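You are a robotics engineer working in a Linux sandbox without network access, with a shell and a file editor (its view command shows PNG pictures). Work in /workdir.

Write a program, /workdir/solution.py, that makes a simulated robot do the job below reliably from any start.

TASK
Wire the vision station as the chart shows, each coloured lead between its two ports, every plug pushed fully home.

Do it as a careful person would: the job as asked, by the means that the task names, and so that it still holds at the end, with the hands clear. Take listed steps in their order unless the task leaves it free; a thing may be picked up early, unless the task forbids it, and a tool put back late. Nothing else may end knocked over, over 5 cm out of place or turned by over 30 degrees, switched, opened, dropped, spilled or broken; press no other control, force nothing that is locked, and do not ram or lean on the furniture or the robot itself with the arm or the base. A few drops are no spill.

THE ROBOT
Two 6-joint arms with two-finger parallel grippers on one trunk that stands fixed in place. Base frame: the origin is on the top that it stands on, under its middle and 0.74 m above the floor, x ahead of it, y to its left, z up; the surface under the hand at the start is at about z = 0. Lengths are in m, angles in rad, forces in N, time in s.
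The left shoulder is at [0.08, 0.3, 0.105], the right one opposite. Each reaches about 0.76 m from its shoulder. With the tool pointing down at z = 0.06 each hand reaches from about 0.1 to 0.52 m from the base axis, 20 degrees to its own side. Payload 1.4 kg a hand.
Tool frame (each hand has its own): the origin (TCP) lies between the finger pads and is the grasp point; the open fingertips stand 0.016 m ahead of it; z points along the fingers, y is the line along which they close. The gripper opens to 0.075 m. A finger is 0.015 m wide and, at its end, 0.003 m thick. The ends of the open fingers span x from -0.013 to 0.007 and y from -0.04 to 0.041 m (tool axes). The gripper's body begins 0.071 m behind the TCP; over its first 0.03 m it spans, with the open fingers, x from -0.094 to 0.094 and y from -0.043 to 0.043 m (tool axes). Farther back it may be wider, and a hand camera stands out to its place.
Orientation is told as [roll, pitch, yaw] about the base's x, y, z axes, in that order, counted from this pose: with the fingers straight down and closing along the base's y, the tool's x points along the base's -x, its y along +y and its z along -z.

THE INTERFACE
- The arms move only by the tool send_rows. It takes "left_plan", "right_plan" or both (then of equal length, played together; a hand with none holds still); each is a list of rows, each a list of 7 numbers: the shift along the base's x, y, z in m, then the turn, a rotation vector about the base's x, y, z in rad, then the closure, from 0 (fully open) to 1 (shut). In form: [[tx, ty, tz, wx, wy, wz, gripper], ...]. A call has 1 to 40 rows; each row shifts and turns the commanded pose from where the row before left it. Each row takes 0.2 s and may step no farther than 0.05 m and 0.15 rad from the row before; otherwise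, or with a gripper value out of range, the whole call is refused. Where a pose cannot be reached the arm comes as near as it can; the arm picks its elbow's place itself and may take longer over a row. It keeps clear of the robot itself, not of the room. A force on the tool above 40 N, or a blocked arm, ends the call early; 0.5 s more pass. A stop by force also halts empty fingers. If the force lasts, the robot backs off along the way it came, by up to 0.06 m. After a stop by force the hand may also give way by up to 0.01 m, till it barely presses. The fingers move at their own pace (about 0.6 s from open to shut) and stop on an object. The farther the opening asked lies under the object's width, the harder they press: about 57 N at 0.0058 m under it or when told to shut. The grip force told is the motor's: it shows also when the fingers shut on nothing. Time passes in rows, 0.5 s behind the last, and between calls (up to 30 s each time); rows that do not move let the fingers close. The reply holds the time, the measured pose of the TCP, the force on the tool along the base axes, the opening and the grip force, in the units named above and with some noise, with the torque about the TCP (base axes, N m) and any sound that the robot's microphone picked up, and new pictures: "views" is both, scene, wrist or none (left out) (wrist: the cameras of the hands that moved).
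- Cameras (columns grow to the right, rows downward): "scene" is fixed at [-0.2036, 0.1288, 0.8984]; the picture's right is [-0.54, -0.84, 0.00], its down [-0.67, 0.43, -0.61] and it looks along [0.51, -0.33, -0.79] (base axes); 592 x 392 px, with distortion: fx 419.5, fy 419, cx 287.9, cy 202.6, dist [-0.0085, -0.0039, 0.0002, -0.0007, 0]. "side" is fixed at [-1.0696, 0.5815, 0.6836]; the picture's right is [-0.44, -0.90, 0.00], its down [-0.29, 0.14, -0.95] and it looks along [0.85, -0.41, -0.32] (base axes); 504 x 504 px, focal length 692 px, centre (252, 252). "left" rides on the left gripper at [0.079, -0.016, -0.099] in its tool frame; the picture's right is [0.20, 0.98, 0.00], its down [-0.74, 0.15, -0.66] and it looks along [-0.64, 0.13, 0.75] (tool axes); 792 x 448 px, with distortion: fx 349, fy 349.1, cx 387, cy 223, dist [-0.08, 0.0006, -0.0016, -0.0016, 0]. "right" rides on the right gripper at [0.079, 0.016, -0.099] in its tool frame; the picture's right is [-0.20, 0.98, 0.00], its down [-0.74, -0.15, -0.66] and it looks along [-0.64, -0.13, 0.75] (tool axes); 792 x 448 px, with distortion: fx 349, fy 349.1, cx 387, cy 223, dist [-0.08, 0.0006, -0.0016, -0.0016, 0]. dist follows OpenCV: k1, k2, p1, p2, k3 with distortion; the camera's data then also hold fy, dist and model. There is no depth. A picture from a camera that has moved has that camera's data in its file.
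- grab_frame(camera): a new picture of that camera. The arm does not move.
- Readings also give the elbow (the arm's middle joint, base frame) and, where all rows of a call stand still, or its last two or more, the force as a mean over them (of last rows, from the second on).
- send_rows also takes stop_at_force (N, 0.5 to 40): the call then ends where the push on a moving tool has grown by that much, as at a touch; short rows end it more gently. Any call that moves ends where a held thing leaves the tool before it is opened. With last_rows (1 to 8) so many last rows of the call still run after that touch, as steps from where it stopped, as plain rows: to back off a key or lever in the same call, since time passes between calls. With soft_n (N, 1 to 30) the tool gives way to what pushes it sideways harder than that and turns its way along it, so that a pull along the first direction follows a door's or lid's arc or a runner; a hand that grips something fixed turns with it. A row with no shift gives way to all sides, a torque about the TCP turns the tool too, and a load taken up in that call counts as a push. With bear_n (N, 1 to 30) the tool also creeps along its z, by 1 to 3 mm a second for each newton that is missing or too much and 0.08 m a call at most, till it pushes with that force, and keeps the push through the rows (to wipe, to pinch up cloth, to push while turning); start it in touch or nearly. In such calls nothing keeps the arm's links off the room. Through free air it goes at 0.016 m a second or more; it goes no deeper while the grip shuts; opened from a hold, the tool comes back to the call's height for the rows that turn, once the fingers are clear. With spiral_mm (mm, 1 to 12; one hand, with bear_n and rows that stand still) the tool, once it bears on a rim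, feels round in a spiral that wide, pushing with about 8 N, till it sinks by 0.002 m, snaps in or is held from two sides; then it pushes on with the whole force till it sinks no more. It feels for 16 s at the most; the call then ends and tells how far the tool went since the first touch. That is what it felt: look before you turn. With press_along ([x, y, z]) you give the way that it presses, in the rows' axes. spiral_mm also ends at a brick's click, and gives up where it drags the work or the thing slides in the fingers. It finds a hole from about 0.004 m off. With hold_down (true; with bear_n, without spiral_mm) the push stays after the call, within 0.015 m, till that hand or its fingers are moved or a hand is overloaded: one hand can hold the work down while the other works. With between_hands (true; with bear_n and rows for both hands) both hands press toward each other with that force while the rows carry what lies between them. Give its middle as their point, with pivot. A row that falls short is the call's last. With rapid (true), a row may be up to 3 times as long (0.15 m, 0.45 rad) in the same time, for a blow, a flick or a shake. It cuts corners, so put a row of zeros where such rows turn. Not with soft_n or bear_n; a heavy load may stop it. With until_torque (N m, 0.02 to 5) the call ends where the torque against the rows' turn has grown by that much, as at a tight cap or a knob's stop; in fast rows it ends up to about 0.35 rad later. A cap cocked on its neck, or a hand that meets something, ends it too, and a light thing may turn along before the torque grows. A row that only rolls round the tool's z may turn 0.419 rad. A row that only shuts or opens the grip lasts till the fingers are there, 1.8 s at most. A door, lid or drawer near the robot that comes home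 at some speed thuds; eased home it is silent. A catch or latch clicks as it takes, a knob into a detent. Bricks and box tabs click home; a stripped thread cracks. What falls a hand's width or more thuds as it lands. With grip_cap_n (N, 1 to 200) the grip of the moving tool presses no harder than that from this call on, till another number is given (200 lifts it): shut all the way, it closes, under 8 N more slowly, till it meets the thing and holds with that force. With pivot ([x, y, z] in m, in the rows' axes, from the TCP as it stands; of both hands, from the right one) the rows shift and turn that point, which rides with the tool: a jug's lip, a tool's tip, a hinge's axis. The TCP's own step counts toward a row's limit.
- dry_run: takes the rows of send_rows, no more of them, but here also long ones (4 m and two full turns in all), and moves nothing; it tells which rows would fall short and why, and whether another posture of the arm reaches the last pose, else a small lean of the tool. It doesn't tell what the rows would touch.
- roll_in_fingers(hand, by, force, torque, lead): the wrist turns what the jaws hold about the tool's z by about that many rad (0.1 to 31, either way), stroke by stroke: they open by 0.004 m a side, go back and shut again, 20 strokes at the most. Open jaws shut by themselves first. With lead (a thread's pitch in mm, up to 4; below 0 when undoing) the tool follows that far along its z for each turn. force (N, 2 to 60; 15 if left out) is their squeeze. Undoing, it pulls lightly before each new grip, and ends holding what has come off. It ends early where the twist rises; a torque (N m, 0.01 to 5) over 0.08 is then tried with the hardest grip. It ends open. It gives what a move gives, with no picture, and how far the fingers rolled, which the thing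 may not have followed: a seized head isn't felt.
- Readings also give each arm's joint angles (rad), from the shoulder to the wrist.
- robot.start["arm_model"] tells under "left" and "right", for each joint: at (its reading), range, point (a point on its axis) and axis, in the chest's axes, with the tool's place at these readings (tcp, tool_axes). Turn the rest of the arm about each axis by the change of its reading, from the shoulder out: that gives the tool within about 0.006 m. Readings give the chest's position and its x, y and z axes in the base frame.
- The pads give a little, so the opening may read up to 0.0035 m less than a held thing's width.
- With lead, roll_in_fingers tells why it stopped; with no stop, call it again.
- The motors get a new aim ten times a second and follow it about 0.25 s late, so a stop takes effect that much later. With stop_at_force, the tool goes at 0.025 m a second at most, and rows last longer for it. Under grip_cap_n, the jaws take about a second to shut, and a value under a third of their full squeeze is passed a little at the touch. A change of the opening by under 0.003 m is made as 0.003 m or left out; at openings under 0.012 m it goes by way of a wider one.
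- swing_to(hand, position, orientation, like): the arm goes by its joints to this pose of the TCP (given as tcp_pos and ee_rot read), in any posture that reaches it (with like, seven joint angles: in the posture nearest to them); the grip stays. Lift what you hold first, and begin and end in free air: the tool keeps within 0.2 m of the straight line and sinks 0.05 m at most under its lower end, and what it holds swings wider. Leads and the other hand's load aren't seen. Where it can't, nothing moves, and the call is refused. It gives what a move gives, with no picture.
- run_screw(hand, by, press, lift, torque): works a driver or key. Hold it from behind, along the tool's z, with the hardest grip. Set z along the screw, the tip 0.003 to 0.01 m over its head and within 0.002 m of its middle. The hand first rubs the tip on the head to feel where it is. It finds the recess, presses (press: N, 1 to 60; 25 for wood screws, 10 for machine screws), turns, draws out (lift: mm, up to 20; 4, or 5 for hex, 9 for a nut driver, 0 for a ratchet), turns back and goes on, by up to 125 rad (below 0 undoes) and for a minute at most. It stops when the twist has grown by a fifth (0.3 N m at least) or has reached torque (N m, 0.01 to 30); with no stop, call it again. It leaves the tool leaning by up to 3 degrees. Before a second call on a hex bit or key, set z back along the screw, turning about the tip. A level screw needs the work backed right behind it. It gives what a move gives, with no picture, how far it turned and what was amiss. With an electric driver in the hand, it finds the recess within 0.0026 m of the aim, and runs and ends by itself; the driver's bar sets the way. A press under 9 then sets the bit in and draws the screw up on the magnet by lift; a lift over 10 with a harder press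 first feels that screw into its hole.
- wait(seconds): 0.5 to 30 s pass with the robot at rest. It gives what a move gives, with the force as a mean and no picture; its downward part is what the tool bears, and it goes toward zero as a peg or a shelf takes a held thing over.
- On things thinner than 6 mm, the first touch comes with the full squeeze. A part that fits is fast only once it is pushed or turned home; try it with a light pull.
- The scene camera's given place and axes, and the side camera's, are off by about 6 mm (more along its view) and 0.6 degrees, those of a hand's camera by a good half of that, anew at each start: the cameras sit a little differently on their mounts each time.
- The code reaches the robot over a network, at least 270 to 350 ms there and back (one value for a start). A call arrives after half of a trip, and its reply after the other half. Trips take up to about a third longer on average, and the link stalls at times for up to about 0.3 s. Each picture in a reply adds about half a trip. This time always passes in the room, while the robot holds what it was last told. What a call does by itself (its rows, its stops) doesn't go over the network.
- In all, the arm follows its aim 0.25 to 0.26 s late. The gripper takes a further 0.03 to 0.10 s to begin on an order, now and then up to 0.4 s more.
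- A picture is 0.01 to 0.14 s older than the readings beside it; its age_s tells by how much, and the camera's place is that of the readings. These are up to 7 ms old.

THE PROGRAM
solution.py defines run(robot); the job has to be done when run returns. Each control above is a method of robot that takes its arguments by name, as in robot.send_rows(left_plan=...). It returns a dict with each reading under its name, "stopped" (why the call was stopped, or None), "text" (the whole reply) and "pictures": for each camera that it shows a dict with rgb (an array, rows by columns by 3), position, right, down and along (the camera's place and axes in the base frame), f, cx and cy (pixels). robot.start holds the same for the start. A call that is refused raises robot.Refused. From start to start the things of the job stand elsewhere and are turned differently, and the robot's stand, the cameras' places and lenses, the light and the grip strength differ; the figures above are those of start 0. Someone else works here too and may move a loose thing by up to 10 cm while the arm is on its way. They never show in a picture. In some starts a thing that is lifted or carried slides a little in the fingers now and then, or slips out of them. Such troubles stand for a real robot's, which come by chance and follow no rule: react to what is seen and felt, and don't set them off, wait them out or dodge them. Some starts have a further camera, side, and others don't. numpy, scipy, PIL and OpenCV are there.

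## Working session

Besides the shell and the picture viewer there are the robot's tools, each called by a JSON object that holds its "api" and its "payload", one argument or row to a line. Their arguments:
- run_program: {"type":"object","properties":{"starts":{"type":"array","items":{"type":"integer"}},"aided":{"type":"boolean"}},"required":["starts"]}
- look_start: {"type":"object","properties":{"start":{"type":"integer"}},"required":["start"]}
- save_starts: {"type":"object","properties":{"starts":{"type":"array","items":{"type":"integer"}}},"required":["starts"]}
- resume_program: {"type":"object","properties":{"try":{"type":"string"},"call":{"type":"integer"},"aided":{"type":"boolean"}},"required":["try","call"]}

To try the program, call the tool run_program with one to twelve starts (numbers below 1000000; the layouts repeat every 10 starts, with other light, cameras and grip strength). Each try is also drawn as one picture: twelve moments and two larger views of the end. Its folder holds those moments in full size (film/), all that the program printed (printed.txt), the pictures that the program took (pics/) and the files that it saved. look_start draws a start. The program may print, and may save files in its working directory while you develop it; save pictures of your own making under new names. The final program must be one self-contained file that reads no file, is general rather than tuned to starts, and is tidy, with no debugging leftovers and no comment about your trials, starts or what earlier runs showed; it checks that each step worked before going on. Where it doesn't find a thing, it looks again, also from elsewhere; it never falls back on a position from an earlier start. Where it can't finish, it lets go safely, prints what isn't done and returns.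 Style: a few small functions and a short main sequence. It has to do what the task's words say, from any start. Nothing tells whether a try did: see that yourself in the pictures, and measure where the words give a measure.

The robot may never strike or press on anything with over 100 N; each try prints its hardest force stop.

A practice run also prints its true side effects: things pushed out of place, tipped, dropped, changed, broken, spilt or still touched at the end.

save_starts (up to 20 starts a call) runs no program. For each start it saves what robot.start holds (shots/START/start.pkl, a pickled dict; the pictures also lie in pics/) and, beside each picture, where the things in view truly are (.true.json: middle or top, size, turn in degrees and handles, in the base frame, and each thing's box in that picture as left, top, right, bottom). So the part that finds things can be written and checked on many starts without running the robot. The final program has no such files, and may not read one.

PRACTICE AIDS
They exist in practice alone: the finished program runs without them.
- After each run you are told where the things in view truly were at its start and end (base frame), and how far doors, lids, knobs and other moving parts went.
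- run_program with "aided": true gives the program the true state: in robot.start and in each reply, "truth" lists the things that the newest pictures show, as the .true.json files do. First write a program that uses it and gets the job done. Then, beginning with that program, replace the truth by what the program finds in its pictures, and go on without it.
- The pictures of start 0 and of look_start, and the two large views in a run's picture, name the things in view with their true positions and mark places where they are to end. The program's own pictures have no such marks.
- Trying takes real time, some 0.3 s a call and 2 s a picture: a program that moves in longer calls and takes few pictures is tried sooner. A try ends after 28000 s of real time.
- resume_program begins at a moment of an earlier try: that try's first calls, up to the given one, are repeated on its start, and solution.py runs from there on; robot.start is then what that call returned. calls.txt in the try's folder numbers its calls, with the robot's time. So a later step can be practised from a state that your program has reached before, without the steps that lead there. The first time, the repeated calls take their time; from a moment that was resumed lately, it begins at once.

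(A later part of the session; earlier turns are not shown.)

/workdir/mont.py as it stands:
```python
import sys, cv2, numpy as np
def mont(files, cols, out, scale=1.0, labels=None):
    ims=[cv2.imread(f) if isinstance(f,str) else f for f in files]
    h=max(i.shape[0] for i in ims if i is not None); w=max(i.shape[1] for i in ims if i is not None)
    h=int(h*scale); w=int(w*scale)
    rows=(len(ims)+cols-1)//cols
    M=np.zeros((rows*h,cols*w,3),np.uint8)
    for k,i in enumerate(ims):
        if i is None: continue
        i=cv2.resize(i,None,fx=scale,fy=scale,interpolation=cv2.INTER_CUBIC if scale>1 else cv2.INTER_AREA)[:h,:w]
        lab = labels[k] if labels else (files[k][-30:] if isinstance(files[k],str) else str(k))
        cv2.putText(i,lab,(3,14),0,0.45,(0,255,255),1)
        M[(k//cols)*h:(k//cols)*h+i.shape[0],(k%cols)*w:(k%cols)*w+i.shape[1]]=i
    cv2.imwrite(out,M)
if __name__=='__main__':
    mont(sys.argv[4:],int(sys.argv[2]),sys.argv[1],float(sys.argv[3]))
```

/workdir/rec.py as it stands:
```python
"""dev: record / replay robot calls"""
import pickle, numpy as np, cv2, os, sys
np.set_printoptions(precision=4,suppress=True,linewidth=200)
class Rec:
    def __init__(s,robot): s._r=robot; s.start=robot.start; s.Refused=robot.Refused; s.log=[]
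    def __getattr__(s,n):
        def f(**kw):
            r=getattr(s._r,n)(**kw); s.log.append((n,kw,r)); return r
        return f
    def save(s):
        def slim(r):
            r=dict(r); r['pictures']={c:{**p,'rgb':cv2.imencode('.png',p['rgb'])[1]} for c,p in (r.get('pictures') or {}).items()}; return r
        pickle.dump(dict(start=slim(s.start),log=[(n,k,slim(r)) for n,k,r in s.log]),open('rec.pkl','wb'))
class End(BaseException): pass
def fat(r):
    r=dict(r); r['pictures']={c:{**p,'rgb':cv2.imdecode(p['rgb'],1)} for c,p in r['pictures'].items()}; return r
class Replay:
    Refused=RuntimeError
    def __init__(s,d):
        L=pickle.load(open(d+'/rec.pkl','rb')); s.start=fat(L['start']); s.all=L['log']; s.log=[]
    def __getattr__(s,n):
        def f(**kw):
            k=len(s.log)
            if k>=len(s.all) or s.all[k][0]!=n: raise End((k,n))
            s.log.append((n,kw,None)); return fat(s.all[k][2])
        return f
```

```bash
cd /workdir && wc -l core.py exp6.py rec.py an.py && sed -n 1,420p core.py
```

```text
 1008 core.py
   38 exp6.py
   26 rec.py
   29 an.py
 1101 total
"""Wires the vision station with the right arm, guided by its hand camera."""
import itertools

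import cv2
import numpy as np

CHART = {"green": ("CAMERA", "LAN"), "blue": ("USB", "BEACON"),
         "red": ("LIGHT", "OUT 2"), "yellow": ("IN 1", "SENSOR")}

# Station frame: origin on the bench under the middle of the controller's front,
# x along the row, y into the fronts, z up.
PORT_Z = 0.042
PORTS = {"LIGHT": (-0.2358, "round"), "CAMERA": (-0.160, "lan"), "OUT 1": (-0.085, "round"),
         "OUT 2": (-0.051, "round"), "LAN": (-0.017, "lan"), "USB": (0.017, "usb"),
         "IN 1": (0.051, "round"), "IN 2": (0.085, "round"), "BEACON": (0.160, "usb"),
         "SENSOR": (0.2358, "round")}
MOUTHS = {"round": (0.0066, 0.0066), "lan": (0.0132, 0.009), "usb": (0.0132, 0.0056)}
NOSES = {"round": 0.010, "lan": 0.013, "usb": 0.009}
LED = (0.0951, 0.0379)
PRINT_SPOTS = ([(x, 0.021) for x in np.linspace(-0.085, 0.085, 11)]
               + [(x, 0.038) for x in np.linspace(-0.075, 0.015, 6)]
               + [(x + d, 0.021) for x in (-0.2358, -0.16, 0.16, 0.2358) for d in (-0.013, 0, 0.013)])
TEXEL = 0.0004
HUES = {"red": (2, 18), "green": (130, 25), "blue": (225, 18), "yellow": (49, 12)}

JOINTS = [0, 1, 3, 4, 5, 6]
STIFFNESS = np.array([80, 80, 80, 10, 10, 10.0])
PLAY = np.array([0.005, 0.012, 0.009, 0.011, 0.010, 0.007])
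FINGERTIPS = np.array([[0.007, -0.0392, 0.016], [0.007, 0.0408, 0.016]])
TIP_PIXELS = [(288, 187), (488, 153)]
TIP_SHAPES = [[(-2, 0), (2.5, 0), (8, 10), (12.4, 20), (-15.6, 20)],
              [(-2, 0), (2, 0), (20.3, 20), (-5, 20), (-5.2, 4)]]
TILT = 0.65

# Boxes in the station frame (x from, to, y from, to, top): the units, their rail, the chart.
BOXES = [(-0.266, -0.206, 0, 0.07, 0.085), (-0.19, -0.13, 0, 0.07, 0.075),
         (-0.18, -0.14, 0.012, 0.055, 0.125), (-0.11, 0.11, 0, 0.07, 0.1),
         (0.13, 0.19, 0, 0.07, 0.075), (0.138, 0.182, 0.012, 0.058, 0.155),
         (0.206, 0.266, 0, 0.07, 0.075), (0.21, 0.262, 0.02, 0.05, 0.12),
         (-0.285, 0.285, 0.015, 0.055, 0.008), (-0.24, 0.36, 0.11, 0.4, 0.39)]
# Posts in the base frame (x, y, radius, top): the camera mast and the feet of both arms.
POSTS = np.array([(0, 0, 0.048, 0.04), (0, 0, 0.03, 0.09), (-0.01, 0, 0.018, 0.2),
                  (0.06, -0.3, 0.05, 0.12), (0.06, 0.3, 0.07, 0.4)])
# Balls in the tool frame (x, y, z, radius): a finger, from its pad; the gripper, camera and wrist.
FINGER = np.array([(0.004, 0.002, 0.013, 0.003), (-0.01, 0.003, 0, 0.003), (0.004, 0.008, -0.015, 0.004),
                   (-0.022, 0.004, -0.016, 0.003), (-0.033, 0.004, -0.031, 0.003),
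                   (-0.047, 0.004, -0.051, 0.004), (-0.09, 0.004, -0.076, 0.004),
                   (0, 0.014, -0.04, 0.006), (0, 0.02, -0.062, 0.007), (-0.035, 0.018, -0.064, 0.008)])
GRIPPER = np.array([(x, y, -0.085, 0.012) for x in (-0.01, -0.045, -0.08) for y in (-0.036, 0.036)]
                   + [(0.08, 0.016, -0.101, 0.025), (0.03, 0.01, -0.12, 0.015),
                      (-0.044, 0, -0.13, 0.032), (-0.11, 0, -0.175, 0.045)])


class Trouble(Exception):
    """A step did not work."""


# ---------------------------------------------------------------- geometry

def pose(shift=(0, 0, 0), turn=(0, 0, 0)):
    T = np.eye(4)
    T[:3, :3] = cv2.Rodrigues(np.array(turn, float))[0]
    T[:3, 3] = shift
    return T


def turn_of(R):
    w = np.array([R[2, 1] - R[1, 2], R[0, 2] - R[2, 0], R[1, 0] - R[0, 1]]) / 2
    return w if R.trace() > 2.9999 else cv2.Rodrigues(np.array(R))[0].ravel()


def step_between(A, B):
    """Shift and rotation vector, in base axes, that take pose A to pose B."""
    return np.r_[B[:3, 3] - A[:3, 3], turn_of(B[:3, :3] @ A[:3, :3].T)]


def stepped(A, step):
    T = pose(turn=step[3:]) @ A
    T[:3, 3] = A[:3, 3] + step[:3]
    return T


def raised(T, height):
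    return pose((0, 0, height)) @ T


def apply(T, points):
    return np.asarray(points) @ T[:3, :3].T + T[:3, 3]


inv = np.linalg.inv
DOWN = np.diag([-1.0, 1, -1, 1])
MOUNT = pose((0.079, 0.0165, -0.0995), (-0.5161, -0.6316, 1.689))


def hand_pose(position, yaw, tilt):
    """Tool pose whose fingers lean by tilt from straight down toward yaw."""
    return pose(position, (0, 0, yaw)) @ pose(turn=(0, -tilt, 0)) @ DOWN


def robust_fit(residual, x0, prior, rounds=4, start=None):
    """Gauss-Newton with a Cauchy loss and a Gaussian prior; returns estimate and covariance."""
    x, information = x0.copy() if start is None else start.copy(), inv(prior)
    for k in range(rounds):
        r = residual(x)
        J = np.array([residual(x + d) - r for d in 1e-5 * np.eye(len(x))]).T / 1e-5
        JW = J.T / (1 + (r / max(2.0, np.median(np.abs(r)) * 2)) ** 2)
        covariance = inv(JW @ J + information)
        x -= covariance @ (JW @ r + information @ (x - x0))
    return x, covariance


# ---------------------------------------------------------------- arm

class Arm:
    """The right arm: kinematics, and moves that make up for the joints' friction."""

    def __init__(self, robot):
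        self.robot = robot
        model, chest = robot.start["arm_model"]["right"], robot.start["chest position"]
        self.q0, self.limits, self.points, axes = (
            np.array(model[key])[JOINTS] for key in ("at", "range", "point", "axis"))
        self.points += chest
        self.axes = axes / np.linalg.norm(axes, axis=1)[:, None]
        self.tool0 = pose(np.add(model["tcp"], chest),
                          cv2.Rodrigues(np.array(model["tool_axes"]).T)[0].ravel())
        self.q, self.grip, self.load = self.q0, 0.0, np.zeros(6)
        self.read(robot.start)
        self.command = self.q.copy()
        self.lead = np.array([-PLAY, PLAY])

    def chain(self, q):
        """Tool pose, and a point and the direction of each joint's axis."""
        T, points, axes = np.eye(4), [], []
        for point, axis, angle in zip(self.points, self.axes, q - self.q0):
            points.append(apply(T, point))
            axes.append(T[:3, :3] @ axis)
            link = pose(turn=axis * angle)
            link[:3, 3] = point - link[:3, :3] @ point
            T = T @ link
        return T @ self.tool0, np.array(points), np.array(axes)

    def fk(self, q):
        return self.chain(q)[0]

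    def jacobian(self, q):
        T, points, axes = self.chain(q)
        return T, np.vstack([np.cross(axes, T[:3, 3] - points).T, axes.T])

    def ik(self, target, q, margin=0.08):
        """Joint angles nearest to the target pose, and by how much they miss it."""
        weight = np.array([1, 1, 1, 0.2, 0.2, 0.2])
        for _ in range(40):
            T, J = self.jacobian(q)
            miss, J = step_between(T, target) * weight, J * weight[:, None]
            if miss @ miss < 1e-12:
                break
            d = np.linalg.solve(J.T @ J + 1e-5 * np.eye(6), J.T @ miss)
            q = np.clip(q + d * min(1, 0.4 / np.abs(d).max()),
                        self.limits[:, 0] + margin, self.limits[:, 1] - margin)
        return q, np.linalg.norm(miss)

    def read(self, reply):
        roll, pitch, yaw = reply["right_ee_rot"]
        T = hand_pose(reply["right_tcp_pos"], yaw, -pitch) @ pose(turn=(-roll, 0, 0))
        self.q = self.ik(T, np.array(reply["right_joint angles"])[JOINTS], -0.1)[0]
        self.width, self.reply = reply["right_width"], reply

    def rows(self, commands):
        poses = [self.fk(q) for q in [self.command] + commands]
        rows = []
        for A, B in zip(poses, poses[1:]):
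            step = step_between(A, B)
            n = 1 + int(max(np.linalg.norm(step[:3]) / 0.045, np.linalg.norm(step[3:]) / 0.14))
            rows += [[*map(float, step / n), float(self.grip)]] * n
        return rows

    def can_follow(self, path):
        """Whether the robot's own check lets the arm through these joint angles."""
        rows = self.rows(path[::-2][::-1])[:40]
        return "fall short" not in self.robot.dry_run(right_plan=rows)["text"]

    def send(self, commands):
        """Plays commanded joint angles, one a row; False where the robot ended them early."""
        rows = self.rows(commands)
        for k in range(0, len(rows), 40):
            reply = self.robot.send_rows(right_plan=rows[k:k + 40])
            self.read(reply)
            if reply["stopped"] or "out of reach" in reply["text"]:
                print("move ended early:", reply["stopped"] or "out of reach")
                self.command, self.lead = self.q.copy(), np.array([-PLAY, PLAY])
                return False
        self.command = commands[-1]
        return True

    def follow(self, path, free=True):
        """Runs through joint angles, each command leading by the joint's dead band."""
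        commands, last, command = [], self.q, self.command
        start, moving = self.q, np.zeros(6)
        for q in path:
            way = np.sign(q - last) * (np.abs(q - last) > 0.0007)
            moving = np.where(way != 0, way, moving)
            command = q + np.where(moving > 0, self.lead[1],
                                   np.where(moving < 0, self.lead[0], self.lead.mean(0)))
            commands.append(command)
            last = np.where(way != 0, q, last)
        done = self.send(commands + [command])
        if done and free:
            miss = np.clip(path[-1] - self.q, -0.015, 0.015)
            self.lead += miss * (moving != 0) * np.where([moving < 0, moving > 0], 0.7, 0.35)
        return done

    def press(self, q, point, force):
        """Holds the joints at q, leaning on them so that the tool bears on a point with this force."""
        T, J = self.jacobian(q)
        return J.T @ np.r_[force, np.cross(point - T[:3, 3], force)] / STIFFNESS

    def set_width(self, width, rows=0):
        self.grip = float(np.clip(1 - width / 0.075, 0, 1))
        if rows:
            self.send([self.command] * rows)


# ---------------------------------------------------------------- pictures

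class View:
    """A hand camera picture with its lens and its pose in the base frame."""

    def __init__(self, picture, T):
        self.rgb, self.T = picture["rgb"].astype(np.float32), T
        self.grey = self.rgb.mean(2)
        self.K = np.array([[picture["f"], 0, picture["cx"]],
                           [0, picture.get("fy", picture["f"]), picture["cy"]], [0, 0, 1.0]])
        self.dist = np.array(picture.get("dist", np.zeros(5)), float)

    def project(self, points, T=None):
        p = apply(inv(self.T if T is None else T), points)
        x, y = (p[..., k] / np.maximum(p[..., 2], 0.005) for k in (0, 1))
        k1, k2, p1, p2, k3 = self.dist
        r2 = np.minimum(x * x + y * y, 3.5)
        radial = 1 + r2 * (k1 + r2 * (k2 + r2 * k3))
        u = x * radial + 2 * p1 * x * y + p2 * (r2 + 2 * x * x)
        v = y * radial + 2 * p2 * x * y + p1 * (r2 + 2 * y * y)
        return np.stack([u, v], -1) * self.K.diagonal()[:2] + self.K[:2, 2]

    def on_level(self, pixels, z):
        """Where the pixels' rays meet the level z, and how deep that is in the view."""
        flat = cv2.undistortPointsIter(np.reshape(pixels, (-1, 1, 2)).astype(float), self.K,
                                       self.dist, None, None, (3, 20, 1e-6)).reshape(-1, 2)
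        rays = np.c_[flat, np.ones(len(flat))] @ self.T[:3, :3].T
        depth = (z - self.T[2, 3]) / np.minimum(rays[:, 2], -1e-3)
        return self.T[:3, 3] + rays * depth[:, None], depth

    def holds(self, pixels, margin=3):
        size = np.array(self.grey.shape[::-1])
        return ((pixels > margin) & (pixels < size - 1 - margin)).all(-1)


def sample(image, pixels):
    pixels = pixels.astype(np.float32)
    return cv2.remap(image, pixels[..., 0], pixels[..., 1], cv2.INTER_LINEAR,
                     borderMode=cv2.BORDER_REPLICATE)


def best_match(image, template):
    """Sub-pixel offset of the template from the image's middle, and its correlation."""
    score = cv2.matchTemplate(image, template, cv2.TM_CCOEFF_NORMED)
    _, best, _, (x, y) = cv2.minMaxLoc(score)
    if not (0 < x < score.shape[1] - 1 and 0 < y < score.shape[0] - 1):
        return np.zeros(2), 0.0
    fine = [(a - c) / (2 * (a - 2 * b + c) - 1e-9)
            for a, b, c in (score[y, x - 1:x + 2], score[y - 1:y + 2, x])]
    return np.add((x, y), fine) - (np.array(score.shape[::-1]) - 1) / 2, best


def spot_template(width, height, round_):
    """A dark port, or lamp, on a plain front."""
    nx, ny = int((width / 2 + 0.004) / TEXEL), int((height / 2 + 0.004) / TEXEL)
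    y, x = np.abs(np.mgrid[-ny:ny + 1, -nx:nx + 1]) * TEXEL
    outside = np.hypot(x, y) - width / 2 if round_ else np.maximum(x - width / 2, y - height / 2)
    return cv2.GaussianBlur(np.clip(outside / TEXEL + 0.5, 0, 1).astype(np.float32), (0, 0), 1.3)


def find_fingertip(view, pixel, shape):
    template = np.ones((8 * 27, 8 * 45), np.float32)
    corners = (np.array(shape) + (22, 6) + 0.5) * 8
    corners[corners[:, 1] > 200, 1] += 4
    cv2.fillPoly(template, [corners.round().astype(np.int32)], 0)
    template = cv2.GaussianBlur(cv2.resize(template, (45, 27), interpolation=cv2.INTER_AREA), (0, 0), 0.8)
    x, y = pixel
    offset, score = best_match(view.rgb[y - 36:y + 51, x - 52:x + 53].max(2), template)
    return pixel + offset, score


def dark_spots(view):
    """Pixels that are darker than a whole ring around them, darkest first."""
    level = np.log(cv2.GaussianBlur(view.grey, (0, 0), 1.2) + 10)
    depth = np.zeros_like(level)
    for radius in (7, 11):
        ring = np.zeros((2 * radius + 1,) * 2, np.uint8)
        cv2.circle(ring, (radius, radius), radius, 1)
        depth = np.maximum(depth, cv2.erode(level, ring) - level)
    depth = cv2.GaussianBlur(depth, (0, 0), 1.5)
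    rows, columns = np.nonzero((depth == cv2.dilate(depth, np.ones((13, 13)))) & (depth > 0.08))
    return np.c_[columns, rows][np.argsort(-depth[rows, columns])[:45]].astype(float)


def find_port_row(view):
    """Station pose that explains most dark spots as ports, with those ports and spots."""
    pixels = dark_spots(view)
    if len(pixels) < 6:
        return None
    places = view.on_level(pixels, PORT_Z)[0] @ [1, 1j, 0]
    camera = view.T[:3, 3] @ [1, 1j, 0]
    xs = np.array([x for x, _ in PORTS.values()])
    best, found = 4.5, None
    for a, b in itertools.permutations(places, 2):
        for xa, xb in itertools.combinations(xs, 2):
            along = (b - a) / (xb - xa)
            if abs(abs(along) - 1) > 0.2 or ((camera - a) / along).imag > 0:
                continue
            gaps = np.abs((a + (xs - xa) * along)[:, None] - places)
            slack = 0.003 + 0.35 * np.abs((xs - xa) * (xs - xb))
            fits = gaps.min(1) < slack
            score = np.sum(fits * (1 - gaps.min(1) / 0.02))
            if score > best:
                middle = a - xa * along
                best, found = score, ((middle.real, middle.imag, np.angle(along)),
                                      xs[fits], pixels[gaps.argmin(1)[fits]])
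    return found


class Tracker:
    """Kalman filter for the station's pose and for the errors of arm and camera.

    State: station x, y, yaw; camera mount (6); fixed joint errors (6); joint errors
    that change with the posture (6); scale error of the learnt print.
    """

    SPREAD = np.r_[0.05, 0.05, 0.2, [0.003] * 3, [0.006] * 3, 0.01, 0.025, 0.025, [0.04] * 3,
                   [0.004] * 3, [0.008] * 3, 0.01]

    def __init__(self, arm):
        self.arm, self.q = arm, arm.q
        self.x, self.P = np.zeros(22), np.diag(self.SPREAD ** 2)
        self.marks, self.seen = [], 0

    def station(self, x=None):
        x = self.x if x is None else x
        return pose((x[0], x[1], 0), (0, 0, x[2]))

    def joint_error(self, q):
        return self.x[9:15] + self.x[15:21] * self.memory(q)

    def memory(self, q):
        return np.exp(-np.linalg.norm(q - self.q) / 0.5 - 0.005)

    def tool(self):
        return self.arm.fk(self.arm.q + self.joint_error(self.arm.q))

    def mount(self, x):
        return MOUNT @ pose(x[3:6], x[6:9])

    def camera(self, x):
        return self.arm.fk(self.q + x[9:15] + x[15:21]) @ self.mount(x)

    def on_front(self, spots, x):
        """Base frame points of (along, above the ports, is learnt print) on the fronts."""
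        along, up, learnt = np.moveaxis(np.asarray(spots, float), -1, 0)
        return apply(self.station(x),
                     np.stack([along, 0 * up, PORT_Z + up * (1 + learnt * x[21])], -1))

    def front_pixels(self, view, spot, nx, ny):
        rows, columns = np.mgrid[-ny:ny + 1, -nx:nx + 1] * TEXEL
        return view.project(self.on_front(spot + np.stack([columns, rows, 0 * rows], -1), self.x))

    def look(self):
        """Takes a picture and corrects the state by the marks that it shows."""
        picture = self.arm.robot.grab_frame(camera="right")["pictures"]["right"]
        keep = np.ones(22)
        keep[15:21] = self.memory(self.arm.q)
        self.q, self.x = self.arm.q, self.x * keep
        self.P = self.P * np.outer(keep, keep) + np.diag((1 - keep ** 2) * self.SPREAD ** 2)
        view = View(picture, self.camera(self.x))
        self.match(view)
        return view

    def match(self, view):
        x0, self.seen = self.x, 0
        for reach in (0.011, 0.003):
            spots, pixels = self.find_marks(view, reach)
            if len(spots) < 3:
                self.x = x0
                break
            self.x, P = robust_fit(self.mark_residual(view, spots, pixels, 0.35), x0, self.P,
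                                   start=self.x)
            view.T = self.camera(self.x)
        else:
            misses = np.linalg.norm(view.project(self.on_front(spots, self.x)) - pixels, axis=1)
            self.P, self.seen = P, int(np.sum(misses < 1))
        view.T = self.camera(self.x)

    def mark_residual(self, view, spots, pixels, noise):
        return lambda x: (view.project(self.on_front(spots, x), self.camera(x)) - pixels).ravel() / noise

    def find_marks(self, view, reach):
        spots, pixels, n = [], [], int(reach / TEXEL)
        for spot, template in self.marks:
            ny, nx = np.array(template.shape) // 2
            grid = self.front_pixels(view, spot, nx + n, ny + n)
            fineness = np.ptp(grid[:, nx + n], axis=0).max() / len(grid)
            if fineness < 0.2 or not view.holds(grid[n:-n, n:-n]).all():
                continue
            if fineness < 0.6:
                template = cv2.GaussianBlur(template, (0, 0), 0.45 / fineness)
            offset, score = best_match(sample(view.grey, grid), template)
            if score > 0.85:
                spots.append(spot)
                pixels.append(view.project(self.on_front(spot + np.r_[offset * TEXEL, 0], self.x)))
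        return np.array(spots), np.array(pixels)
```

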